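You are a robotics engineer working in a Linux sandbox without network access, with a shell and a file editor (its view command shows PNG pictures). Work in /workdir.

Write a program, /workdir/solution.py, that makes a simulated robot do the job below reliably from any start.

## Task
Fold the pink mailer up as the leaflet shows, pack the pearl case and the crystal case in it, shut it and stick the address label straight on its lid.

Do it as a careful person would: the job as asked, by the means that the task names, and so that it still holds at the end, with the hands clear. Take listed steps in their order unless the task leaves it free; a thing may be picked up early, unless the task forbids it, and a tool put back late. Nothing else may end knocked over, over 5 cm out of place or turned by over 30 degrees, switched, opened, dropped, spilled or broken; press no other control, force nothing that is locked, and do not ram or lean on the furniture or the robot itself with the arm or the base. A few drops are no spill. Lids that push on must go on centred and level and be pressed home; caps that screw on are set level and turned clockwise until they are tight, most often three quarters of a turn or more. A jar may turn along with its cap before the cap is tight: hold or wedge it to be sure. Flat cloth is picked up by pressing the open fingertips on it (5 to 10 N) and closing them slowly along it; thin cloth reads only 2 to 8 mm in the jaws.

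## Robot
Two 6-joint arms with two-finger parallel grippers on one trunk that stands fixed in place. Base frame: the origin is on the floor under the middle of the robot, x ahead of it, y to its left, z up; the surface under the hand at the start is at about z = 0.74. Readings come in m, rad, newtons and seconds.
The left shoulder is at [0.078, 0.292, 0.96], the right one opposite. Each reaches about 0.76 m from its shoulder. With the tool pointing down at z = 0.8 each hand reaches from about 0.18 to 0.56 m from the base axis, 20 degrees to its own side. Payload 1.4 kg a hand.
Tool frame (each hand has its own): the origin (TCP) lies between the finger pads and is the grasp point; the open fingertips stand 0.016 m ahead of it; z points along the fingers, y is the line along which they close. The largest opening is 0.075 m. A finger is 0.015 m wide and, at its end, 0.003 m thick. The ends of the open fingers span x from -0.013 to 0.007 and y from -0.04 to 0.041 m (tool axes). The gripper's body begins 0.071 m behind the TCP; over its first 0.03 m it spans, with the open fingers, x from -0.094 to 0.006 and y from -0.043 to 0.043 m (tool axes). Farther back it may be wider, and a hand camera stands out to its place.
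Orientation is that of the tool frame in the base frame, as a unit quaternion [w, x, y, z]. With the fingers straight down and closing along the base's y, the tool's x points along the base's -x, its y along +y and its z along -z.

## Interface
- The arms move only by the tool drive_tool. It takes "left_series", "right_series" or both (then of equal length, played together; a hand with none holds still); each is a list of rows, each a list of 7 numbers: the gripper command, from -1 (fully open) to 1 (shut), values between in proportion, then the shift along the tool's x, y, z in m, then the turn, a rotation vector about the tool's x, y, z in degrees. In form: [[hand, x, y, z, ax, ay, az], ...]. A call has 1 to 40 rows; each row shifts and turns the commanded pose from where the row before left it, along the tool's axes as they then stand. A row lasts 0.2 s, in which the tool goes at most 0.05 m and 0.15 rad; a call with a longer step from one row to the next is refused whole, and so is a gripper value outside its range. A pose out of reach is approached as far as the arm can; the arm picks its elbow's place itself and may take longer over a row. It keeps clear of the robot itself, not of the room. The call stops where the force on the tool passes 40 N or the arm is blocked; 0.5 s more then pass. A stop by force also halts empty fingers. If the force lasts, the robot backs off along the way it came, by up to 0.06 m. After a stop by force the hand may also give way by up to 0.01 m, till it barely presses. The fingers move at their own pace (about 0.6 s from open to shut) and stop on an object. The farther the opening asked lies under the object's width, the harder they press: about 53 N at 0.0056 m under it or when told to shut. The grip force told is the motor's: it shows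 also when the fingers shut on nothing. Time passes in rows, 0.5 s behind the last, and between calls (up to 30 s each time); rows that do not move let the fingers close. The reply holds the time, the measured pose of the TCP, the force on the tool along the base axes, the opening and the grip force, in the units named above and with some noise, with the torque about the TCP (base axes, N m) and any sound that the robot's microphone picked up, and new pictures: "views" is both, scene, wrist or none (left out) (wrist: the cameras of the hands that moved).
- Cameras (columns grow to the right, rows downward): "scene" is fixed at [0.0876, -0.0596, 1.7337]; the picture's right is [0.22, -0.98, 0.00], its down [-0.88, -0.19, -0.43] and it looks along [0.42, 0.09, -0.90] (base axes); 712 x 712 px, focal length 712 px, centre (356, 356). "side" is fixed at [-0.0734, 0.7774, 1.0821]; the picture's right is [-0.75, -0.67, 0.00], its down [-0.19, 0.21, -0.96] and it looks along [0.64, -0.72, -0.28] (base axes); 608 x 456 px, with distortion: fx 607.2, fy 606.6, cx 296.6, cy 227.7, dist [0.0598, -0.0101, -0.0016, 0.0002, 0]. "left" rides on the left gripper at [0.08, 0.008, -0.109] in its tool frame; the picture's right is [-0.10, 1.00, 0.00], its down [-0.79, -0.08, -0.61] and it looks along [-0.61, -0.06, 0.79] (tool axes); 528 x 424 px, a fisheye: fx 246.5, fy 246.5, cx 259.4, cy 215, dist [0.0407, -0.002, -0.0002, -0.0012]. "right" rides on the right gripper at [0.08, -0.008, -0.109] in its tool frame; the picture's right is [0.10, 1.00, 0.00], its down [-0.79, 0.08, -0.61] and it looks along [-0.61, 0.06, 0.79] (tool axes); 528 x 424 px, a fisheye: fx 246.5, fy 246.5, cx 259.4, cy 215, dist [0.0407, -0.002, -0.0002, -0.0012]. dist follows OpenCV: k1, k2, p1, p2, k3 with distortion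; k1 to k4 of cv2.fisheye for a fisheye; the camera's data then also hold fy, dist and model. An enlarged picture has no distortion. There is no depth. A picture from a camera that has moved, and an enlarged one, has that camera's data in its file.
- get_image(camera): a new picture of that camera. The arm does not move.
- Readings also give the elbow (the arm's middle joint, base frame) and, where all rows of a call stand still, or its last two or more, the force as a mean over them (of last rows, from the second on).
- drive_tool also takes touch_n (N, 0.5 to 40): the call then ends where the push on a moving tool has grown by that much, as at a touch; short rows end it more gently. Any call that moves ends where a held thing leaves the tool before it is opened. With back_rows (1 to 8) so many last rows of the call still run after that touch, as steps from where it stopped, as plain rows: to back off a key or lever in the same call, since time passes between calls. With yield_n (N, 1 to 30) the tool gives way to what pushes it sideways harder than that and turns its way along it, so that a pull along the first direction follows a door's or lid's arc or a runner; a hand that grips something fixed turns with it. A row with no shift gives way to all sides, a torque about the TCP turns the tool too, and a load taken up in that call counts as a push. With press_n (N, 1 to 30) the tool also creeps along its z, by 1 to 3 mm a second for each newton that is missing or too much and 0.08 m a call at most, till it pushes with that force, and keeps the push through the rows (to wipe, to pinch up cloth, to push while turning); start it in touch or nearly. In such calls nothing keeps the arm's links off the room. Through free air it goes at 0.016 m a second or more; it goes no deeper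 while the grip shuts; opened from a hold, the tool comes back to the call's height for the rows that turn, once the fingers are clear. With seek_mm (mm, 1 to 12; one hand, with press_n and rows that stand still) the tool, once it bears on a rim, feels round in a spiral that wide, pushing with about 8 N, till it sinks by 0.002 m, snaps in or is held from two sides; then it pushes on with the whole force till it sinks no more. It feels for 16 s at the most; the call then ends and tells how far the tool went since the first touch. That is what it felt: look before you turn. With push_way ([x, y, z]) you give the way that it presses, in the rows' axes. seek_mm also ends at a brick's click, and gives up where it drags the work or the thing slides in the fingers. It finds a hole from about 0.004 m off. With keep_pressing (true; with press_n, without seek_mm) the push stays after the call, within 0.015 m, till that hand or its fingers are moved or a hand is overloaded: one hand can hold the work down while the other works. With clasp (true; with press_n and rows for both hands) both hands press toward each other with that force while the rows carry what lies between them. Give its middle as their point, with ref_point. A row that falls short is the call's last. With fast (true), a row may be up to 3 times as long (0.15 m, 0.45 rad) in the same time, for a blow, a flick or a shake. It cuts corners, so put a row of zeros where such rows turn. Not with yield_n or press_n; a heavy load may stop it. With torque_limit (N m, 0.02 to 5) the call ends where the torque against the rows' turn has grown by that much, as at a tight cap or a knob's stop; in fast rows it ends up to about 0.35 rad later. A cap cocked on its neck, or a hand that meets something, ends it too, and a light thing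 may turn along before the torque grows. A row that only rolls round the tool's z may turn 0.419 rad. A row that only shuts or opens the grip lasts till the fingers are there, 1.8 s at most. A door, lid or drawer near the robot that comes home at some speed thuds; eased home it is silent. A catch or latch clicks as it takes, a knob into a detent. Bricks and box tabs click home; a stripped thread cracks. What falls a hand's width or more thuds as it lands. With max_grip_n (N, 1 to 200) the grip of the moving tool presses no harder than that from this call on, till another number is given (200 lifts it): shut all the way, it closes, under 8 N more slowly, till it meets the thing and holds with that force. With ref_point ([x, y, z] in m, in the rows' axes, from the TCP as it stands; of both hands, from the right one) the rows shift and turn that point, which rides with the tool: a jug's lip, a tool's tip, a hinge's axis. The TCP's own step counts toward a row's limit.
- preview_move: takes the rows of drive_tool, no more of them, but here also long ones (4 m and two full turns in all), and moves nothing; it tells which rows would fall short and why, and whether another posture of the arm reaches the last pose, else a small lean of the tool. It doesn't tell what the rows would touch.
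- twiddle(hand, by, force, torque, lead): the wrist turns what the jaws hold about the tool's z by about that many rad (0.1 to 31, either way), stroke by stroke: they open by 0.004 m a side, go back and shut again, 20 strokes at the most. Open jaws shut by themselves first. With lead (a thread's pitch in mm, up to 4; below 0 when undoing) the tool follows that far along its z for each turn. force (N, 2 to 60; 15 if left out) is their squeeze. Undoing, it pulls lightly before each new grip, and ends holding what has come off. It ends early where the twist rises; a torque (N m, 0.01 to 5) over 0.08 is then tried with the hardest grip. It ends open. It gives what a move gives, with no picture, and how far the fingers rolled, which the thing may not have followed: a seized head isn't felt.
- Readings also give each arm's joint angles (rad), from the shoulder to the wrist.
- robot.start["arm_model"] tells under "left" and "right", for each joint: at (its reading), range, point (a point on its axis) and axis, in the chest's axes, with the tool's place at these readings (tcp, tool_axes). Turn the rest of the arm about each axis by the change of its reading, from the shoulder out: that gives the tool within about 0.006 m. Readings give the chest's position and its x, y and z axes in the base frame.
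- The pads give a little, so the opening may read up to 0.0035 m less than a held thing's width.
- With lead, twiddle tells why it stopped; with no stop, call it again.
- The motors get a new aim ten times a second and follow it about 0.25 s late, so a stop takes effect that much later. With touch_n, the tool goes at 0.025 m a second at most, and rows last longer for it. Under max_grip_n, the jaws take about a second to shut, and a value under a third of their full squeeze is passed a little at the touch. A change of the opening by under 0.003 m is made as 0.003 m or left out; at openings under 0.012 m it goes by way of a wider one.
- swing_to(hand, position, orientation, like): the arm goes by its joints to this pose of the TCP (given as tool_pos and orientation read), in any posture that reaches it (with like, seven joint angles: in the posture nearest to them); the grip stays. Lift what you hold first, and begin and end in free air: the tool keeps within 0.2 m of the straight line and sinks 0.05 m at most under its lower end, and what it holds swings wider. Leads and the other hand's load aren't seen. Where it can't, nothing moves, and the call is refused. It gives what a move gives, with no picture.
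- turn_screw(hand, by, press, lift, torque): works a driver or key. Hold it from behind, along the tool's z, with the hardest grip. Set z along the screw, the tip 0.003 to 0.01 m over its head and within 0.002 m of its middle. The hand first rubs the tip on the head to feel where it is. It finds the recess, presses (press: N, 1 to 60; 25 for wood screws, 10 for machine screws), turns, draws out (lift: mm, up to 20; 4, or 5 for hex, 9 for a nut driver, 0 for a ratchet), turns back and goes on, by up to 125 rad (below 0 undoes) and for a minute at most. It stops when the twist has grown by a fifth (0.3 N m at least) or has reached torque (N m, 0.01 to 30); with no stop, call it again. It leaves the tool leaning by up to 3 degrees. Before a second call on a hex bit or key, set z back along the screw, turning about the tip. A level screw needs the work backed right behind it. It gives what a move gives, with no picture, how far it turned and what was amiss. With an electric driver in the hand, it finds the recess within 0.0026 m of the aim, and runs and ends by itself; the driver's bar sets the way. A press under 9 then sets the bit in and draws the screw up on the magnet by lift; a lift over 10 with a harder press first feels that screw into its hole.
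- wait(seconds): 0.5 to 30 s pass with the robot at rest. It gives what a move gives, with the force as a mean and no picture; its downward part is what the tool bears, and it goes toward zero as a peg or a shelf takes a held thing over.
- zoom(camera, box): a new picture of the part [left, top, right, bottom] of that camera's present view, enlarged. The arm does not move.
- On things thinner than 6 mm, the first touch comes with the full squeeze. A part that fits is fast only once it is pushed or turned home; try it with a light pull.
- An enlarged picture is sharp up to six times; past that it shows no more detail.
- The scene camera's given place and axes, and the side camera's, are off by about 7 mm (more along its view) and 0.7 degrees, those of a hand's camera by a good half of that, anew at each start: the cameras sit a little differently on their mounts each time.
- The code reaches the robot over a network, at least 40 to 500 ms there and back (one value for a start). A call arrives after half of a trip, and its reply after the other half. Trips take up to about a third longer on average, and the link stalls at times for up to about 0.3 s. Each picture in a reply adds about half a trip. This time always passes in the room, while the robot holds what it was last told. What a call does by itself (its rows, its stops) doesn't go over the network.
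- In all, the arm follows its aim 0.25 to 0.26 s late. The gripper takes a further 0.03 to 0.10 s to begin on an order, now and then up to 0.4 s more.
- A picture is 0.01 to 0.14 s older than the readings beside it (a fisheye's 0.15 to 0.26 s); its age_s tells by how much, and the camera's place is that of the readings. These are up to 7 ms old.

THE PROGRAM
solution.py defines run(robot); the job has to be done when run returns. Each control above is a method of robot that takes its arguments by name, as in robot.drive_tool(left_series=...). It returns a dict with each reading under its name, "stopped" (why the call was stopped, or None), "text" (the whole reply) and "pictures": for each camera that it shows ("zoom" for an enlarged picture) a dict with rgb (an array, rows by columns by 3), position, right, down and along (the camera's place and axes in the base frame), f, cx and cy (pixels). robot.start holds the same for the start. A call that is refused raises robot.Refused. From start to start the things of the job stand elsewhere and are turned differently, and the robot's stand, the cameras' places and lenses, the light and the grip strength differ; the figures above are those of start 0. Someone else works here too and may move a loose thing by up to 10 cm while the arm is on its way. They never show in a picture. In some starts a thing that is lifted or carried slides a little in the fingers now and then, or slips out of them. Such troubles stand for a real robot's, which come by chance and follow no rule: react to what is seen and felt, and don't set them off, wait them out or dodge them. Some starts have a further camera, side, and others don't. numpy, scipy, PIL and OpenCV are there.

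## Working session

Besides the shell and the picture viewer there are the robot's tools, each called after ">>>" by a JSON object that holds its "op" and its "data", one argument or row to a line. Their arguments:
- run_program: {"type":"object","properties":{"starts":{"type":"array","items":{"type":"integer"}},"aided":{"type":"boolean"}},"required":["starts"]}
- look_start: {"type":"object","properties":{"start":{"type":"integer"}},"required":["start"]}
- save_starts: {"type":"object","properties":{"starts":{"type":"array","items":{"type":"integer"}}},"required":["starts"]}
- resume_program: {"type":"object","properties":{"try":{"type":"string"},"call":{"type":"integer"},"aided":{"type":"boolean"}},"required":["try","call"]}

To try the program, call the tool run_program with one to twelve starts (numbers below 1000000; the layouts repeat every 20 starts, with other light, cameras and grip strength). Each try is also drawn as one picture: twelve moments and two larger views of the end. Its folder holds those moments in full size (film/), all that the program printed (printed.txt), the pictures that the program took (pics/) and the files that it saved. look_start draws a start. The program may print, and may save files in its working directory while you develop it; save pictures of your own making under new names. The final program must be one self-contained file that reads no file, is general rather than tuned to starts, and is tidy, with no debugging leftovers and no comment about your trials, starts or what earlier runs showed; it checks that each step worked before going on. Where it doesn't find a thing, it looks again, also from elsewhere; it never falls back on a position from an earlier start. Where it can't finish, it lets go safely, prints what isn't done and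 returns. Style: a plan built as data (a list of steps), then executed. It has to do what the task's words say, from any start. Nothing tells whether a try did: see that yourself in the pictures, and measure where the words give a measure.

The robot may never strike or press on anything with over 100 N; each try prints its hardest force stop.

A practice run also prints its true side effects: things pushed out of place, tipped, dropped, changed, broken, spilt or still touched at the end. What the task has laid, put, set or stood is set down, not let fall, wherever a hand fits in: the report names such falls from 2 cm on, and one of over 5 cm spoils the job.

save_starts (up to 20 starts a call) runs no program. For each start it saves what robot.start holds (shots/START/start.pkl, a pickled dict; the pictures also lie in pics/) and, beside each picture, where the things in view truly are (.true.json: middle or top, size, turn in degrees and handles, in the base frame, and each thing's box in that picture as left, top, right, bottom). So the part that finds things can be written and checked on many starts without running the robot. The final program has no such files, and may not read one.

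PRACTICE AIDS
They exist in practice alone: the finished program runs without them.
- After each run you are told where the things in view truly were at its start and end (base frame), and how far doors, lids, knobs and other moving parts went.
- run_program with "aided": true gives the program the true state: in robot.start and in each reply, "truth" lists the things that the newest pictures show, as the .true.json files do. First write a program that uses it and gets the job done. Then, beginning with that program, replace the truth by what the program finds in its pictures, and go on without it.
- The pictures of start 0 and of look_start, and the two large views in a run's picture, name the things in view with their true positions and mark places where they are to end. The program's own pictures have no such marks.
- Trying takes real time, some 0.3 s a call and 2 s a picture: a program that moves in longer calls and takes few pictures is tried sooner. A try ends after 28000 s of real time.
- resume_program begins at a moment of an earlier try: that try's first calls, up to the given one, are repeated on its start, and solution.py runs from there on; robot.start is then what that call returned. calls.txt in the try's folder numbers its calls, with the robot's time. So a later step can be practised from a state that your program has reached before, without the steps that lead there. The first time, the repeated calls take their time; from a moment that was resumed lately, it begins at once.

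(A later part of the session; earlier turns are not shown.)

```bash
cd /workdir/dev; cat p_job.py
```

```text
# ---------------------------------------------------------------- carrying moves out

TRAY_FLOOR = (0.16, 0.1, 0.02)     # where a case is clear of the wings and the tuck flap
APART = 0.02        # the two wrists have to keep this far apart, m
AMPLE = 0.014       # more room than this is no better, m
STATIONS = np.array([(x, y, yaw) for x in np.arange(0.27, 0.45, 0.01) for y in np.arange(-0.14, 0.15, 0.02)
                     for yaw in range(-138, -47, 6)])
SPOTS = np.array([(x, y, 0) for x in np.arange(0.25, 0.66, 0.025) for y in np.arange(-0.55, 0.56, 0.025)])
AROUND = np.mgrid[-0.27:0.271:0.005, -0.27:0.271:0.005].reshape(2, -1).T
BEARINGS = [(0, 0, 0), (60, 0, 0), (-70, 0, 0), (0, 20, 180), (0, 15, 90), (-70, 15, 0)]    # body, tilt and lean of a left hand that slides things
FOLLOWING = 0.62    # the share of the fingertips' way that a thing under them follows
POSTS = [(0.35, 0.25, 0), (0.30, 0.42, 70), (0.42, 0.19, 0), (0.30, 0.17, -50)]    # where the left hand looks round from: x, y, body
DETOURS = list(product((0, -0.07, -0.15, 0.06), (0, 0.08, 0.16), (0, 0.05, 0.11)))


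def rehearse(moves, before=()):
    """The poses that moves lead each hand through, and those that the two hands have at once: [{hand: (tips, axes, gaps)}]."""
    def unlike(a, b):
        return np.linalg.norm(a.tip - b.tip) + 0.1 * np.linalg.norm(a.axes - b.axes) + abs(a.gap - b.gap)

    now, kept = dict(before), {}
    for verb, hand, aims, _ in moves:
        for i, one in enumerate(aims, 1):
            now[hand] = completed(one, now.get(hand, one))
            for hands, least in (((hand,), 0.002 if i == len(aims) else 0.01), (HANDS, 0.025)):
                if now.keys() >= set(hands) and all(sum(unlike(now[h], old[h]) for h in hands) > least for old in kept.setdefault(hands, [])):
                    kept[hands].append(dict(now))
        if verb in ('leave', 'spare'):
            now.pop(hand, None)
    return [{h: [np.array([old[h][i] for old in frames]) for i in range(3)] for h in hands} for hands, frames in kept.items()]


def differing(a, b):
    """About how far (m) the mailer's rim moves between two poses."""
    return np.linalg.norm((a - b)[..., :2], axis=-1) + 0.002 * np.abs(wrap((a - b)[..., 2]))


def moved(one, pose):
    """An aim of a thing's own frame in the base frame."""
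    origin, axes = placed(pose)
    changes = {'tip': lambda v: origin + axes @ v, 'axes': lambda v: axes @ v, 'push': lambda v: np.r_[axes @ v[:3], axes @ v[3:]]}
    return one._replace(**{key: change(getattr(one, key)) for key, change in changes.items() if getattr(one, key) is not None})


class Job:
    """What is known about the things, and the means to move among them."""

    def __init__(self, robot):
        self.rig = Rig(robot)
        self.poses = {}
        self.angles = dict.fromkeys(list(PANELS)[1:], 0.0)
        self.packed = set()
        self.room = None
        self.busy = {}      # the hands that touch something, with their last aims in that thing's frame
        self.kept = None    # the one of them that must not let go
        self.carried = {}   # what each hand carries
        self.pinch = None
        self.working = []   # the creases that the present step bends

    def fingertip(self, hand):
        """Where a hand is in the mailer's frame."""
        origin, axes = placed(self.poses['mailer'])
        return axes.T @ (self.rig.where(hand)[0] - origin)

    def blocks(self, but=None):
        """The cases that lie on the table."""
        return {name: Block(self.poses[name], size) for name, size in CASES.items()
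                if name not in (but, *self.packed, *self.carried.values())}

    def state(self):
        return np.r_[self.poses['mailer'], [self.angles[name] for name in CREASES]]

    def card(self):
        return cKDTree(in_room(self.poses['mailer'], card_points(self.angles)))

    def lookout(self, hand):
        return Aim(np.array([0.36 - SIGN[hand] * 0.04, np.clip(self.poses['mailer'][1], -0.1, 0.1) + SIGN[hand] * 0.25, 0.93]),
                   stance(0, 6, 180), 0.0 if hand in self.carried else OPENING)

    def leeway(self, hand, tips, axes, gaps, blocks=(), card=None):
        """By how much (m) each of these poses of a hand is within reach and clear of everything."""
        arm = self.rig.arms[hand]
        postures = arm.read_at(tips, axes)
        balls = hull(tips, axes, gaps)
        clear = np.fmin(self.room.clearance(balls), from_blocks(BEAM[:1], hull(*arm.pose(postures), gaps))) - 0.005
        clear = np.minimum(clear, from_blocks(blocks, balls))
        if card:
            clear = np.minimum(clear, card.query(balls, distance_upper_bound=0.08)[0])
        ends = balls[..., FINGERTIPS, :]
        footing = np.where(ends[..., 2] < TABLE + 0.008, on_map(self.room.top, ends) - 0.006, 1.0)
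        barred = [np.linalg.norm(tips - bad.tip, axis=-1) + 0.06 * np.linalg.norm(axes - bad.axes, axis=(-2, -1)) - 0.02 for bad in self.rig.barred[hand]]
        return np.min([(clear - BALLS).min(-1), footing.min(-1), 0.25 * (arm.margin(postures) - 0.04), *barred], 0)

    def slack(self, rehearsal, poses, blocks=(), card=None):
        """The least leeway of rehearsed moves, for each pose of the thing that they are meant for."""
        least = np.full(len(poses), 1.0)
        for part in sorted(rehearsal, key=len):
            hopeful = least > -0.01
            turns = placed(poses[hopeful])[1][:, None]
            there = {hand: (in_room(poses[hopeful], tips), turns @ axes, gaps) for hand, (tips, axes, gaps) in part.items()}
            room = AMPLE + 4 * (apart(self.rig.arms, there) - APART) if len(part) == 2 else self.leeway(*part, *next(iter(there.values())), blocks, card)
            least[hopeful] = np.minimum(least[hopeful], room.min(1, initial=1.0))
        return least

    def perform(self, moves, thing='mailer'):
        for verb, hand, aims, options in (move for move in moves if move.verb != 'spare'):
            for one in aims:
                self.busy[hand] = completed(one, self.busy.get(hand, one))
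            arguments = [hand, [moved(one, self.poses[thing]) for one in aims]] if hand else []
            getattr(self, verb)(*arguments, **options)

    def swing(self, hand, goal, rest=0):
        """Take the freest of many ways to the goal."""
        rig, card, blocks, other = self.rig, self.card(), self.blocks().values(), self.rig.aim[OTHER[hand]]
        rig.correct(hand, -rig.arms[hand].shift)
        tips, axes = rig.arms[hand].arc(rig.aim[hand][:2], goal[:2], 0.04)
        if np.isnan(tips).any():
            rig.bar(hand, goal)
        bump = np.sin(np.linspace(0, np.pi, len(tips) + 1)[1:, None])
        ways = np.array([tips + np.minimum(steep * bump, 1) * detour * [1, SIGN[hand], 1] for steep in (2, 1) for detour in DETOURS])
        turns = np.broadcast_to(axes, ways.shape + (3,))
        room = np.minimum(self.leeway(hand, ways, turns, goal.gap, blocks, card),
                          apart(rig.arms, {hand: (ways, turns, goal.gap), OTHER[hand]: other[:3]}) - APART)
        if hand in self.carried:
            room = np.minimum(room, card.query(ways, distance_upper_bound=0.08)[0] - 0.04)
        strain = np.clip(0.02 - rig.arms[hand].margin(rig.arms[hand].read_at(ways, turns)), 0, None)
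        best = np.argmin((np.clip(AMPLE - room, 0, None) ** 2 + 10 * strain).sum(1) + 2e-4 * np.abs(ways - tips).max(1).sum(1))
        log_way(hand, room[best], best)
        way = [Aim(tip, turned, goal.gap, FREE) for tip, turned in zip(ways[best], axes)]
        rig.travel({hand: way[(len(way) - 1) % 2::2]}, rest=rest, carrying=hand in self.carried)

    def withdraw(self, hand):
        if hand not in self.busy and np.linalg.norm(self.rig.aim[hand].tip - self.lookout(hand).tip) > 0.05:
            self.swing(hand, self.lookout(hand), rest=2)

    def approach(self, hand, aims, by):
        self.withdraw(OTHER[hand])
        self.swing(hand, aims[0], rest=2)
        if by:
            self.glance(hand, by)

    def play(self, ways, **options):
        stop = self.rig.play(ways, carrying=bool(self.carried.keys() & ways.keys()), **options)
        if stop:
            raise Trouble(f'a hand was stopped: {stop}')

    def go(self, hand, aims, settle=False, **options):
        self.play({hand: aims}, **options)
        if settle:
            self.rig.settle(hand)

    def leave(self, hand, aims, **options):
        self.carried.pop(hand, None)
        if aims:
            self.go(hand, aims, **options)
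        self.busy.pop(hand, None)
        self.kept = None if self.kept == hand else self.kept
        self.swing(hand, self.lookout(hand), rest=2)

    def expect(self, fact, otherwise):
        if not fact:
            raise Trouble(otherwise)

    def bearing(self, hand, _):
        self.expect(np.linalg.norm(self.rig.where(hand)[0] - self.rig.aim[hand].tip) < 0.014, f'the {hand} hand has missed its hold')

    def keep(self, hand, _):
        self.expect(self.holds(hand, CARD), 'the card is not in the fingers')
        self.kept = hand

    def hold(self, seconds):
        self.rig.call('wait', seconds=seconds)

    def holds(self, hand, width):
        return -np.interp(width, [0.002, 0.04], [0.001, 0.007]) < self.rig.gap(hand) - width < 0.003

    def held(self, hand, _, name, width):
        self.expect(self.holds(hand, width), f'the {name} is not in the fingers')
        self.carried[hand] = name

    def sticky(self, hand, _):
        self.carried[hand] = 'label'

    def recover(self):
        """Let go of whatever the hands touch, but not of the label, and draw them back."""
        if self.kept and not self.holds(self.kept, CARD):
            self.kept = None
        for hand in sorted(self.busy.keys() - {self.kept}, key=self.rig.gap, reverse=True):
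            now = self.rig.aim[hand]
            gap = 0.0 if self.carried.get(hand) == 'label' else min(max(self.rig.gap(hand), now.gap) + 0.012, OPENING)
            ways = now.tip + np.array([(0.045, 0.035), (0.045, 0), (0, 0.035), (0.015, 0)]) @ [UP, -now.axes[:, 2]]
            clear = ways[np.argmax(np.minimum(self.leeway(hand, ways, np.array([now.axes] * 4), gap), 0.005))]
            self.rig.play({hand: [Aim(push=FREE), Aim(gap=gap, rows=3), Aim(clear)]}, step=0.015, max_grip_n=200 if gap else 30)
            if gap:
                self.carried.pop(hand, None)
            del self.busy[hand]
            self.withdraw(hand)

    # ------------------------------------------------------------ looking

    def glance(self, hand, name):
        """Check from close by that a thing is still in its place, and learn how far the hand is off there."""
        view, pose, tip = self.rig.see(hand), self.poses[name], self.rig.aim[hand].tip
        if name == 'mailer':
            edges, kind = card_edges([view], self.state()), OF_CARD
        elif name == 'label':
            edges, kind = label_edges([view], pose, FEEDER[2]), OF_LABEL
        else:
            edges, kind = case_edges([view], name, pose, self.state()), OF_BLOCK
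        shift, share = seeming_shift(view, edges[0], kind, tip)
        log_glance(self, hand, name, view, shift, share)
        if share < 0.35 or np.linalg.norm(shift) > (0.015 if share > 0.6 else 0.008):
            raise Trouble(f'the {name} is not where it was')
        self.rig.correct(hand, -shift)

    def close_views(self):
        """What the free hands' cameras and the fixed ones show of the mailer."""
        free = [hand for hand in HANDS if hand not in self.busy]
        for hand in free:
            self.withdraw(hand)
        points = in_room(self.poses['mailer'], card_points(self.angles, True))
        return [view for view in [self.rig.see(hand) for hand in free] + [self.rig.see(name, points, 20) for name in self.rig.fixed] if view]

    def look_round(self):
        """More and more views of the whole table, from one post after another."""
        free, views = [hand for hand in HANDS if hand not in self.busy], []
        for x, y, body in POSTS:
            posts = {hand: self.lookout(hand)._replace(tip=np.array([x, SIGN[hand] * y, 0.98]), axes=stance(SIGN[hand] * body, 10, 180)) for hand in free}
            self.rig.travel({hand: self.rig.direct(hand, post) for hand, post in posts.items()}, rest=2)
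            views += [self.rig.see(name) for name in (*free, *self.rig.fixed)]
            yield views

    def look(self, bent=None):
        """Find the mailer anew; `bent` tells which creases should have changed, and to what."""
        bent, before, pose = bent or {}, dict(self.angles), self.poses['mailer']
        raised = [name for name in CREASES if name in bent or abs(before[name]) > 4]
        self.angles.update(bent)
        for views in chain([self.close_views()], self.look_round()):
            fits = [find_card(views[-6:], pose, self.angles, bent)]
            if any(abs(before[name] - angle) > 20 for name, angle in bent.items()):
                fits += [fit for fit in [find_card(views[-6:], pose, before, bent)] if fit[2] > fits[0][2] + 0.05]
            if fits[-1][2] < 0.68:
                fits += [find_card(views[-6:], start, before, raised) for start in (pose, pink_middle(views, pose, before))]
            found, angles, share = max(fits, key=lambda fit: fit[2])
            log_look(self, views[-6:], bent, found, angles, share)
            if share > 0.58:
                self.poses['mailer'], self.angles = found, angles
                return views
        raise Trouble('the mailer is not to be seen')

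    def locate(self, *names, least=1):
        """Find cases or the label anew, from at least so many posts."""
        missing = set(names)
        for count, views in enumerate(self.look_round(), 1):
            for name in sorted(missing) if count >= least else ():
                pose, share = find_label(views) if name == 'label' else find_case(views, name, self.state())
                log_locate(self, views, name, pose, share)
                near = share and np.linalg.norm((pose - self.poses.get(name, pose))[:2]) < 0.12
                if share > (0.5 if count == len(POSTS) else 0.7 if near else 0.85):
                    self.poses[name] = pose
                    missing.remove(name)
            if not missing:
                return views
        raise Trouble(f'the {missing.pop()} is not to be seen')

    # ------------------------------------------------------------ making room for a step

    def lying(self, poses, blocks=()):
        """By how much the mailer, folded as it is, would keep clear of things and on the table at these poses."""
        points = np.vstack([card_points(self.angles, True), card_points(self.angles)])
        points = in_room(poses, points[np.unique((points / 0.015).round(), axis=0, return_index=True)[1]])
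        base = in_room(poses, card_points({}, True)[:4])
        clear = np.minimum(self.room.clearance(points), from_blocks(blocks, points))
        return np.minimum(clear.min(-1) - 0.002, on_map(self.room.top, base).min(-1) + 0.015)

    def rating(self, aims, poses, blocks=()):
< truncated lines 279-341 >
...Lead the mailer along the route with the hand that holds it."""
        (hand, grip), = self.busy.items()
        self.go(hand, [moved(grip._replace(push=FREE), pose) for pose in route] + [moved(grip, route[-1])], step=0.008, rest=2)
        self.poses['mailer'] = route[-1]

    def strokes(self, name, route, points, height):
        """For each hand, ways to bear on a thing's level top while it goes along the route: (steps that work, tips, axes)."""
        top = cKDTree(points[np.abs(points[:, 2] - height) < 0.003, :2])
        off = cKDTree(AROUND[top.query(AROUND)[0] > 0.007])
        raised = cKDTree(np.vstack([points[points[:, 2] > height + 0.004], UP]))
        spots = top.data[np.unique((top.data / 0.025).round(), axis=0, return_index=True)[1]]
        way = [np.c_[spots, np.full(len(spots), height)]]
        for a, b in zip(route, route[1:]):
            way.append(way[-1] + (in_room(b, way[-1]) - in_room(a, way[-1])) @ placed(b)[1] * (1 / FOLLOWING - 1))
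        tips, (origins, turns) = in_room(route, way), placed(route)
        gone = np.linalg.norm(tips - tips[0], axis=-1)
        footing = np.minimum(off.query(np.array(way)[..., :2])[0] - 0.014 - 0.1 * gone, 0.12 - gone)
        strokes = {hand: [] for hand in HANDS}
        for hand, (body, tilt, lean) in product(set(HANDS) - set(self.carried), BEARINGS):
            axes = stance(SIGN[hand] * body, tilt, SIGN[hand] * lean)
            ends = tips + 0.005 * np.sin(np.radians(tilt)) * UP
            balls = (hull(ends, axes, 0.014) - origins[:, None, None]) @ turns[:, None]
            rooms = [self.leeway(hand, ends + over * UP, np.broadcast_to(axes, ends.shape + (3,)), 0.014, self.blocks(name).values())
                     for over in (0, 0.07)] + [footing, (raised.query(balls, distance_upper_bound=0.06)[0] - BALLS).min(-1) - 0.004]
            steps = np.cumprod(np.min(rooms, 0) > 0, 0).sum(0)
            strokes[hand] += [(count, ends[:, i], axes) for i, count in enumerate(steps) if count > 2]
        return strokes

    def drag(self, name, route, points, height):
        """Slide a thing along the first part of the route under the fingertips: of both hands if they can, for one cannot turn it."""
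        strokes = self.strokes(name, route, points, height)
        teams = [(0.01 * one[0], {hand: one}) for hand in HANDS for one in strokes[hand]]
        teams += [(min(a[0], b[0]) + 25 * min(np.linalg.norm(a[1][0] - b[1][0]), 0.24), {'left': a, 'right': b})
                  for a in strokes['left'] for b in strokes['right'] if a[1][0, 1] > b[1][0, 1] + 0.09]
        for _, team in sorted(teams, key=lambda team: -team[0]):
            count = min(steps for steps, _, _ in team.values())
            poses = {hand: (tips[:count], np.array([axes] * count), 0.014) for hand, (_, tips, axes) in team.items()}
            if len(team) == 1 or apart(self.rig.arms, poses).min() > APART:
                break
        else:
            raise Trouble(f'no hand can slide the {name}')
        log('  drag', name, count, 'of', len(route), [(h, t[0].round(2), a[0][:, 0].round(1)) for h, (t, a, _) in poses.items()])

        def over(hand, i, height, force=0, pull=0, rows=1):
            tips, axes, gap = poses[hand]
            return Aim(tips[i] + height * UP, axes[i], gap, push(pull * unit(tips[i] - tips[i - 1]) - force * UP), rows)

        for hand in team:
            self.swing(hand, over(hand, 0, 0.07))
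        self.busy.update(dict.fromkeys(team))
        self.play({h: [over(h, 0, 0.005), over(h, 0, 0, rows=2), over(h, 0, 0, 5.5)] for h in team}, rest=1)
        self.play({h: [over(h, i, 0, 5.5, 3.3) for i in range(1, count)] for h in team}, step=0.012, rest=2)
        self.poses[name] = route[count - 1]
        self.play({h: [over(h, -1, 0, 3), over(h, -1, 0), over(h, -1, 0.07)] for h in team})
        for hand in team:
            self.leave(hand, [])

    # ------------------------------------------------------------ moving the cases

    def ways_to_take(self, name, candidates):
        """Those of the grips by which the case can be taken, each with its leeway."""
        pose, blocks, card = self.poses[name][None], self.blocks(name).values(), self.card()
        rated = [(self.slack(rehearse(take(name, grip, 2)), pose, blocks, card)[0], grip) for grip in candidates]
        return [(min(room, AMPLE), grip) for room, grip in rated if room > 0]

    def carry(self, name, grip, goal, floor=0):
        """Take a case to the goal, or back to where it was if it cannot be set down there."""
        start = self.poses[name]
        try:
            self.perform(take(name, grip), name)
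            self.poses[name] = goal
            self.perform(put(name, grip, floor), name)
        except Trouble:
            if grip.hand in self.carried and self.holds(grip.hand, grip.width / 1000):
                self.poses[name] = start
                self.play({grip.hand: [Aim(np.r_[self.rig.aim[grip.hand].tip[:2], TABLE + CARRY / 1000], push=FREE)]})
                self.perform(put(name, grip), name)
            self.carried.clear()
            raise

    def stow(self, names, swept):
        """Set one of these cases down well away from the swept points, where it will be easy to pack."""
        self.locate(*names)
        away = cKDTree(swept[swept[:, 2] < TABLE + 0.06, :2]).query(SPOTS[:, :2])[0]
        for name in names:
            blocks, free = self.blocks(name).values(), self.bare(name)
            merit = np.minimum(away, 0.14) - 0.15 * np.linalg.norm(SPOTS[:, :2] - self.poses[name][:2], axis=1)
            spots = SPOTS[np.argsort(-np.where((free > 0.055) & (away > 0.055), merit, -1))[:30]]
            goals = (spots[:, None] + np.arange(0, 180, 20)[:, None] * UP).reshape(-1, 3)
            handy = np.max([self.slack(rehearse(take(name, grip)), goals, blocks) for grip in grips(name, [PACKING_LEAN])], 0)
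            for _, grip in sorted(self.ways_to_take(name, grips(name, (20, 35, 5, 50, -15), True)), key=lambda way: -way[0]):
                both = np.concatenate([goals, goals + 180 * UP])
                room = np.minimum(self.slack(rehearse(put(name, grip)), both, blocks), np.tile(handy, 2))
                if room.max() > 0.005:
                    goal = both[np.argmax(np.minimum(room, AMPLE) - 0.0003 * np.tile(np.arange(len(goals)) // 9, 2))]
                    log('  stow', name, self.poses[name].round(3), grip, goal.round(3))
                    return self.carry(name, grip, goal)
        self.fetch(names[0])

    def bare(self, name):
        """How much bare table there is round each spot, if this case is not counted."""
        places = SPOTS + TABLE * UP
        return np.min([on_map(self.room.top, places), self.room.clearance(places), from_blocks(self.blocks(name).values(), places) - 0.02], 0)

    def fetch(self, name):
        """Slide a case that no hand can take to the nearest spot where one can."""
        start, blocks, card = self.poses[name], self.blocks(name).values(), self.card()
        goals = SPOTS[(self.bare(name) > 0.045) & (card.query(SPOTS + TABLE * UP)[0] > 0.05)] + start * UP
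        room = np.max([self.slack(rehearse(take(name, grip, 2)), goals, blocks, card) for grip in grips(name, (35, 5))], 0)
        goal = goals[np.argmax(np.minimum(room, AMPLE) - 0.15 * np.linalg.norm(goals - start, axis=1))]
        length, width, height = CASES[name]
        top = AROUND[(np.abs(AROUND) < [length / 2, width / 2]).all(1)]
        self.drag(name, np.linspace(start, goal, 12), np.c_[top, np.full(len(top), height)], height)


# ---------------------------------------------------------------- the steps; each one checks that it has worked

def measure(job):
    job.poses['mailer'] = calibrate(job.rig)


def survey(job):
    views = job.locate('label', *CASES, least=3)
    job.room = Room(views, job.poses['mailer'], Block(feeder_pose(job.poses['label']), FEEDER))
    job.look()


def bend(job, wanted, moves, *arguments):
    """Make the moves unless the creases are at the wanted angles already: {crease: (least, usual, most)}."""
    def amiss():
        return [name for name, (least, _, most) in wanted.items() if not least <= job.angles[name] <= most]

    job.working = list(wanted)
    if amiss():
        job.make_room(moves(job, *arguments))
        job.perform(moves(job, *arguments))
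        job.look({name: usual for name, (_, usual, _) in wanted.items()})
    for name in amiss():
        raise Trouble(f'the {name} stands at {job.angles[name]:.0f} degrees')


def lock(job, hand, moves):
    """Roll a side wall over and lock it."""
    job.working = ['back'] + [f'{hand} {name}' for name in ('outer', 'top', 'inner')]
    if job.kept or not latched(job, hand):
        job.make_room(moves(job))
        job.perform(moves(job))
    job.look(dict.fromkeys(job.working, 89.7))
    job.expect(min(job.angles[name] for name in job.working) > 80, f'the {hand} wall has not locked')


def pack(job, name, place):
    """Take a case and set it down on the tray's floor, `place` mm right of the middle."""
    def in_tray(grip):
        return np.r_[in_room(job.poses['mailer'], [(place / 1000, 0.004, 0)])[0, :2], job.poses['mailer'][2] + 90 - grip.body]

    for _ in range(5):
        job.locate(name)
        corners = in_room(job.poses[name], [(x, y, 0) for x in (-0.5, 0.5) for y in (-0.5, 0.5)] * np.array(CASES[name]))
        if from_blocks([Block(job.poses['mailer'], TRAY_FLOOR, -0.01)], corners).max() < 0:
            return job.packed.add(name)
        job.make_room([go('left', *[aim((place, 4, z), pointing(0, PACKING_LEAN, 180), 55) for z in (7, CARRY)])])
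        ways = [(min(room, job.slack(rehearse(put(name, grip, 1.6)), in_tray(grip)[None])[0]), grip)
                for room, grip in job.ways_to_take(name, grips(name, [PACKING_LEAN]))]
        room, grip = max(ways, default=(0, None))
        log('  pack', name, room, grip)
        if room > 0:
            job.carry(name, grip, in_tray(grip), 1.6)
        else:
            job.stow([name], job.card().data)
        job.look()
    raise Trouble(f'the {name} is not in the mailer')


def choose_pinch(job):
    """The first of the roomiest ways to take the label by which it can also be laid on the lid."""
    job.room.feeder = Block(feeder_pose(job.poses['label']), np.subtract(FEEDER, 0.014))     # now the fingers have to come close to it
    rooms = {pinch: min(job.slack(rehearse(peel(pinch)), job.poses['label'][None])[0], 0.005) for pinch in PINCHES}
    for pinch in sorted(rooms, key=rooms.get, reverse=True):
        if rooms[pinch] > -0.012 and job.rating(rehearse(stick(pinch)), STATIONS).max() > 0.005:
            log('  pinch', pinch, rooms[pinch])
            return pinch
    raise Trouble('no hand can reach the label')


def peel_label(job):
    if not job.carried:
        job.locate('label')
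        job.pinch = choose_pinch(job)
        job.make_room(stick(job.pinch))
        job.perform(peel(job.pinch), 'label')
        job.busy.clear()
        job.withdraw(job.pinch.hand)
    views = [job.rig.see(name) for name in (job.pinch.hand, *job.rig.fixed)]
    share = borne_out(views, label_edges(views, job.poses['label'], FEEDER[2]), OF_LABEL, 0.002)
    log('  note left on feeder', round(share, 2))
    if share > 0.5:
        job.carried.clear()
        raise Trouble('the label is still on its feeder')


def label_on_lid(job):
    """Where on the lid the label lies (mm)."""
    views, (origin, axes) = job.look(), placed(job.poses['mailer'])
    pose, share = fit_label(views, np.r_[(origin + axes @ np.r_[LABEL_AT, 0] / 1000)[:2], job.poses['mailer'][2]], LID_TOP / 1000)
    log_case(job, views, 'label', (pose, share))
    if share < 0.4:
        raise Trouble('the label is not on the lid')
    return 1000 * (axes.T @ (placed(pose)[0] - origin))[:2]


def stick_label(job):
    if job.carried:
        job.make_room(stick(job.pinch))
        job.perform(stick(job.pinch))
    label_on_lid(job)


def smooth_label(job):
    middle = label_on_lid(job)
    job.make_room(smooth('left', middle))
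    job.perform(smooth('left', middle))
    label_on_lid(job)


# ---------------------------------------------------------------- the plan

PLAN = [('measure the arms against the mailer', measure),
        ('look round', survey),
        *[(f'loosen the {h} inner wall', bend, {f'{h} inner': (13, 19, 180)}, flip, h, f'{h} inner', 0, 0, 42) for h in HANDS],
        *[step for h in HANDS for step in (
            (f'lift the {h} back ear', bend, {f'{h} back ear': (6.5, 10, 180)}, flip, h, f'{h} back ear', 72, 0, 33),
            (f'fold the {h} back ear', bend, {f'{h} back ear': (88, 98, 125)}, sweep, h, f'{h} back ear', 74, 0, 25, 0, 163,
             (-SIDE[h] * 45, -20), pointing(0, 15, SIDE[h] * 90), 1.2))],
        ('lift the front wall', bend, {'front': (11, 18, 180)}, flip, 'left', 'front', -70, -90, 35),
        ('raise the front wall', bend, {'front': (81, 89, 98)}, sweep, 'left', 'front', -66, -90, 1, 75, 159, (55, 0), pointing(0, 32, -90), 3.5),
        *[(f'fold the {h} front ear', bend, {f'{h} front ear': (86, 98, 135)}, fold_front_ear, h) for h in HANDS[::-1]],
        ('lift the back wall', bend, {'back': (24, 35, 95)}, lift_back),
        ('lock the left side wall', lock, 'left', lock_left),
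        ('lock the right side wall', lock, 'right', lock_right),
        ('pack the crystal case', pack, 'crystal case', 30),
        ('pack the pearl case', pack, 'pearl case', -30),
        *[(f'fold the {h} wing', bend, {f'{h} wing': (83, 91, 100)}, fold_wing, h) for h in HANDS[::-1]],
        ('fold the tuck flap', bend, {'tuck': (52, 62, 130)}, fold_tuck),
        ('shut the lid', bend, {'lid': (85, 90, 95)}, shut),
        ('peel the label off its feeder', peel_label),
        ('lay the label on the lid', stick_label),
        ('press the label on', smooth_label)]
TRIES = 6


def attempt(job, step, *arguments):
    """Carry a step out, afresh after each trouble. Returns the last trouble, or None if the step is done."""
    job.working, job.rig.barred = [], {hand: [] for hand in HANDS}
    for count in range(TRIES):
        try:
            if count and job.room:
                job.recover()
                job.look({name: job.angles[name] for name in job.working})
            return step(job, *arguments)
        except Trouble as trouble:
            log('  TROUBLE', trouble)
            last = trouble
    return last


def let_go(job):
    """Leave everything lying, with the hands clear."""
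    job.kept = None
    job.recover()
    if job.carried:
        job.perform(put_back(job.pinch), 'label')


def run(robot):
    job = Job(robot)
    for done, (name, *step) in enumerate(PLAN):
        trouble = attempt(job, *step)
        if trouble:
            print(f'Could not {name}: {trouble}. Not done: ' + '; '.join(name for name, *_ in PLAN[done:]) + '.')
            attempt(job, let_go)
            return
    print('The mailer is folded, packed, shut and labelled.')
```

```bash
cd /workdir/dev; sed -n 275,345p p_job.py; cat b_rig.py
```

```text
        clear = np.minimum(self.room.clearance(points), from_blocks(blocks, points))
        return np.minimum(clear.min(-1) - 0.002, on_map(self.room.top, base).min(-1) + 0.015)

    def rating(self, aims, poses, blocks=()):
        rating = self.lying(poses, blocks)
        fit = rating > min(-0.005, np.median(rating))
        if fit.any():
            rating[fit] = np.minimum(rating[fit], self.slack(aims, poses[fit], blocks))
        return np.where(fit, np.minimum(rating, AMPLE), -1.0)

    def route(self, goal):
        """Poses that lead the mailer to the goal, bulging as far as it takes to pass things by."""
        start, middle = self.poses['mailer'], np.array([[0, 0.043, 0]])
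        spin = wrap(goal[2] - start[2])
        ends = in_room(np.array([start, goal]), middle)[:, 0]
        t = np.linspace(0, 1, int(max(abs(spin) / 5, np.linalg.norm(ends[1] - ends[0]) / 0.012)) + 3)[:, None]
        turned = start * UP + t * spin * UP
        straight = turned + ends[0] + t * (ends[1] - ends[0]) - in_room(turned, middle)[:, 0]
        bulges = np.array([(x, y, 0) for x in np.arange(-0.08, 0.09, 0.02) for y in np.arange(-0.08, 0.09, 0.02)])
        routes = straight + np.sin(np.pi * t) * bulges[:, None]
        cost = (np.clip(0.018 - self.lying(routes), 0, None) ** 2).mean(1) + 2e-4 * np.linalg.norm(bulges, axis=1)
        return routes[cost.argmin()]

    def make_room(self, moves):
        """Shift the mailer, and any case that is in the way, till the moves can be made."""
        aims, stations = rehearse(moves, self.busy), STATIONS
        for _ in range(16):
            here, blocks = self.poses['mailer'], self.blocks()
            if self.rating(aims, here[None], blocks.values())[0] >= 0:
                return
            poses = np.vstack([stations, here])
            far = np.abs(np.c_[poses[:, :2] - here[:2], poses[:, 1], wrap(poses[:, 2] + 90)]) @ [0.02, 0.02, 0.03, 0.0002]
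            rating = self.rating(aims, poses, blocks.values())
            if not self.busy and (rating - far).max() < 0.75 * AMPLE - far.min():
                rating = np.maximum(rating, self.rating(aims, poses) - 0.25 * AMPLE)
            goal = poses[np.argmax(rating - far)]
            log('  room', here.round(3), '->', goal.round(3), f'rating {rating[np.argmax(rating - far)] * 1000:.0f}')
            if self.rating(aims, goal[None])[0] < 0:
                break
            route = self.route(goal)
            swept = np.vstack([in_room(route, card_points(self.angles)).reshape(-1, 3)] + [
                hull(in_room(goal, tips), placed(goal)[1] @ axes, gaps).reshape(-1, 3) for part in aims for tips, axes, gaps in part.values()])
            crowding = [name for name, block in blocks.items() if from_blocks([block], swept).min() < 0.012]
            if crowding and not self.busy:
                self.stow(crowding, swept)
                self.look()
                continue
            self.shift(route)
            self.look()
            if differing(self.poses['mailer'], here) < 0.004:
                stations = stations[differing(stations, goal) > 0.025]
        raise Trouble('there is no room to work on the mailer')

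    def shift(self, route):
        """Take the mailer along the route, or along its first part: by its front wall if that stands free."""
        if self.busy:
            return self.tow(route)
        reach = {hand: np.cumprod(self.slack(rehearse(take_front(hand)), route) > 0).sum() for hand in HANDS}
        hand, shut = max(reach, key=reach.get), self.angles['lid'] > 45
        if shut or self.angles['front'] < 70 or reach[hand] < 3:
            return self.drag('mailer', route, card_points(self.angles) + CARD / 2 * UP, 0.0545 if shut else CARD)
        self.perform(take_front(hand))
        self.tow(route[:reach[hand]])
        self.perform(release_front(hand))

    def tow(self, route):
        """Lead the mailer along the route with the hand that holds it."""
        (hand, grip), = self.busy.items()
        self.go(hand, [moved(grip._replace(push=FREE), pose) for pose in route] + [moved(grip, route[-1])], step=0.008, rest=2)
        self.poses['mailer'] = route[-1]



# ---------------------------------------------------------------- moving the arms

Aim = namedtuple('Aim', 'tip axes gap push rows', defaults=(None, None, None, None, 1))
FREE = np.zeros(6)


def push(force, lever=(0, 0, 0)):
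    """Force and torque at the fingertips' middle for a force that acts this far from it."""
    return np.r_[force, np.cross(lever, force)]


def completed(aim, before):
    """The aim with all that it leaves open taken from the aim before it."""
    return Aim(*(old if new is None else new for old, new in zip(before, aim)))


class Rig:
    """Moves the fingertips through true poses, keeps track of the commands and takes the pictures."""

    def __init__(self, robot):
        self.robot = robot
        self.reading, self.clicks = {}, 0
        self.note(robot.start)
        chest = np.array([0.0, 0.0, robot.start['chest position'][2]])
        self.arms = {h: Arm(robot.start['arm_model'][h], chest) for h in HANDS}
        self.lenses = {name: View(picture) for name, picture in robot.start['pictures'].items()}
        self.fixed = {}     # a fixed camera's true place, and the turn that its given axes are off by
        self.aim, self.command, self.trim, self.adrift = {}, {}, {}, set()
        self.barred = {h: [] for h in HANDS}    # aims that the arms could not get to
        for h, arm in self.arms.items():
            view, (tip, axes) = self.lenses[h], self.read(h)
            arm.stated = arm.mount = (axes.T @ (view.position - tip), axes.T @ view.axes)
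            self.restart(h, self.gap(h))

    def note(self, reply):
        self.reading.update({k: v for k, v in reply.items() if k != 'pictures'})
        self.clicks += sum(line.count('click') for line in reply.get('text', '').splitlines() if line.startswith('heard'))
        return reply

    def call(self, control, **arguments):
        try:
            return self.note(getattr(self.robot, control)(**arguments))
        except self.robot.Refused as refusal:
            for hand in HANDS:
                self.restart(hand, self.aim[hand].gap)
            raise Trouble(f'{control} was refused: {refusal}') from None

    def restart(self, hand, gap):
        """Take the hand's present pose as its aim, as the robot does after a stop."""
        self.command[hand], self.trim[hand] = self.read(hand), np.zeros(6)
        self.aim[hand] = Aim(*self.where(hand), gap, FREE)
        self.adrift.add(hand)

    def read(self, hand):
        w, x, y, z = self.reading[hand + '_orientation']
        axes = Rotation.from_quat([x, y, z, w]).as_matrix()
        return np.array(self.reading[hand + '_tool_pos']) + axes @ TIP, axes

    def posture(self, hand):
        return self.arms[hand].posture(*self.read(hand))

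    def where(self, hand):
        return self.arms[hand].pose_at(self.posture(hand))

    def gap(self, hand):
        return self.reading[hand + '_finger_gap']

    def force(self, hand):
        return np.array(self.reading[hand + '_ft_force'])

    def sweep(self, frames, step, swing):
        """One aim a row for each hand that the frames name."""
        now = {h: self.aim[h] for h in HANDS if any(h in frame for frame in frames)}
        tracks = {h: [] for h in now}
        for frame in frames:
            goals = {h: completed(frame.get(h, Aim()), now[h]) for h in now}
            legs = {h: (goal.tip - now[h].tip, rotvec(goal.axes @ now[h].axes.T), goal.push - now[h].push)
                    for h, goal in goals.items()}
            needs = [np.linalg.norm(part) / most - 1e-6 for leg in legs.values() for part, most in zip(leg, (step, swing, 6))]
            count = int(np.ceil(max(needs + [goal.rows for goal in goals.values()])))
            for h, (shift, spin, rise) in legs.items():
                tracks[h] += [Aim(now[h].tip + shift * t, rot(spin * t) @ now[h].axes, goals[h].gap, now[h].push + rise * t)
                              for t in np.arange(1, count + 1) / count]
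            now = goals
        return tracks

    def play(self, ways, step=0.03, swing=0.11, rest=0, carrying=False, **options):
        """Lead each hand through its list of aims, all in step. Returns why they stopped early, if they did."""
        frames = [{h: way[i] for h, way in ways.items() if i < len(way)} for i in range(max(map(len, ways.values())))]
        tracks = self.sweep(frames + [{}] * rest, step, swing)
        for h, track in tracks.items():
            postures = self.arms[h].read_at(np.array([t.tip for t in track]), np.array([t.axes for t in track]))
            margins = self.arms[h].margin(postures)
            if margins.min() < min(0.004, self.arms[h].margin(self.posture(h)) - 0.01):
                self.bar(h, track[margins.argmin()])
        while any(tracks.values()):
            before = dict(self.aim)
            series = {h + '_series': self.rows(h, track[:40]) for h, track in tracks.items()}
            reply = self.call('drive_tool', **series, **options)
            stop, short = reply['stopped'], dict(re.findall(r'(left|right) hand out of reach.*?rows? (\d+)', reply['text']))
            for h in HANDS if stop else short:
                self.restart(h, self.aim[h].gap)
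            for h in short.keys() & tracks.keys():
                self.bar(h, tracks[h][int(short[h]) - 1])
            if not stop:
                tracks = {h: track[40:] for h, track in tracks.items()}
                continue
            row = re.search(r'stopped in row (\d+)', reply['text'])
            if carrying or not row or 'held thing left' not in reply['text']:
                return stop
            ahead = {h: [before[h]] + tracks.get(h, [before[h]] * max(map(len, tracks.values()))) for h in HANDS}
            tracks = self.sweep([dict(zip(HANDS, pair)) for pair in zip(*ahead.values())][int(row[1]) - 1:], 0.04, 0.12)
        return None

    def bar(self, hand, aim):
        self.barred[hand].append(aim)
        raise Trouble(f'a pose lies out of the {hand} arm\'s reach')

    def settle(self, hand):
        """Make up for what the joints' friction leaves of the last move."""
        for _ in range(3):
            if np.linalg.norm(self.where(hand)[0] - self.aim[hand].tip) > 0.0006:
                lag = self.arms[hand].read_at(*self.aim[hand][:2]) - self.posture(hand)
                self.trim[hand] = np.clip(self.trim[hand] + lag, -0.04, 0.04)
                self.play({hand: [Aim()]}, rest=2)

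    def correct(self, hand, error):
        """Take it that the hand is this far from where it was thought to be."""
        self.arms[hand].shift = self.arms[hand].shift + error
        self.aim[hand] = self.aim[hand]._replace(tip=self.aim[hand].tip + error)

    def travel(self, ways, **options):
        """Swing hands through free air along their lists of aims."""
        self.trim.update({h: np.zeros(6) for h in ways})
        stop = self.play(ways, step=0.04, swing=0.12, **options)
        if stop:
            raise Trouble(f'a hand was held up on its way: {stop}')
        for h in self.adrift & set(ways):
            self.anchor(h)

    def direct(self, hand, goal):
        """The aims that lead to a goal with all joints turning evenly."""
        return [Aim(*pose, goal.gap, FREE) for pose in zip(*self.arms[hand].arc(self.aim[hand][:2], goal[:2]))]

    def anchor(self, hand):
        """Give the hand its present command anew as an absolute pose, since a stop leaves it unknown."""
        tip, axes = self.command[hand]
        x, y, z, w = Rotation.from_matrix(axes).as_quat().tolist()
        self.call('swing_to', hand=hand, position=(tip - axes @ TIP).tolist(), orientation=[w, x, y, z],
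                  like=list(self.reading[hand + '_joint angles']))
        self.adrift.discard(hand)

    def rows(self, hand, track):
        arm, rows = self.arms[hand], []
        for aim in track:
            posture = arm.read_at(aim.tip, aim.axes)
            tip, axes = arm.pose(posture + self.trim[hand] + arm.give(posture, aim.push, SERVO + FLEX))
            old_tip, old_axes = self.command[hand]
            shift = old_axes.T @ (tip - axes @ TIP - old_tip + old_axes @ TIP)
            grip = np.clip(1 - 2 * aim.gap / OPENING, -1, 1)
            rows.append([float(v) for v in (grip, *shift, *np.degrees(rotvec(old_axes.T @ axes)))])
            self.command[hand], self.aim[hand] = (tip, axes), aim
        return rows

    def camera(self, name):
        """A camera's true place, its true axes and the axes that the robot gives for it."""
        if name in HANDS:
            arm, (tip, axes) = self.arms[name], self.where(name)
            return tip + axes @ arm.mount[0], axes @ arm.mount[1], self.read(name)[1] @ arm.stated[1]
        lens = self.lenses[name]
        position, error = self.fixed.get(name, (lens.position, np.eye(3)))
        return position, error @ lens.axes, lens.axes

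    def see(self, name, points=None, border=10):
        """A new view of a camera, put where the camera truly is; with points, enlarged round them. None if they are out of it."""
        if points is None:
            picture = self.call('get_image', camera=name)['pictures'][name]
        else:
            lens, (position, axes, _) = self.lenses[name], self.camera(name)
            pixels = lens.lens((np.reshape(points, (-1, 3)) - position) @ axes)
            low, high = np.maximum(pixels.min(0) - border, 0), np.minimum(pixels.max(0) + border, lens.size)
            if (high - low).min() < border:
                return None
            picture = self.call('zoom', camera=name, box=[int(v) for v in (*low, *high)])['pictures']['zoom']
        view, (position, axes, given) = View(picture), self.camera(name)
        view.position, view.axes = position, axes @ given.T @ view.axes
        return view
```

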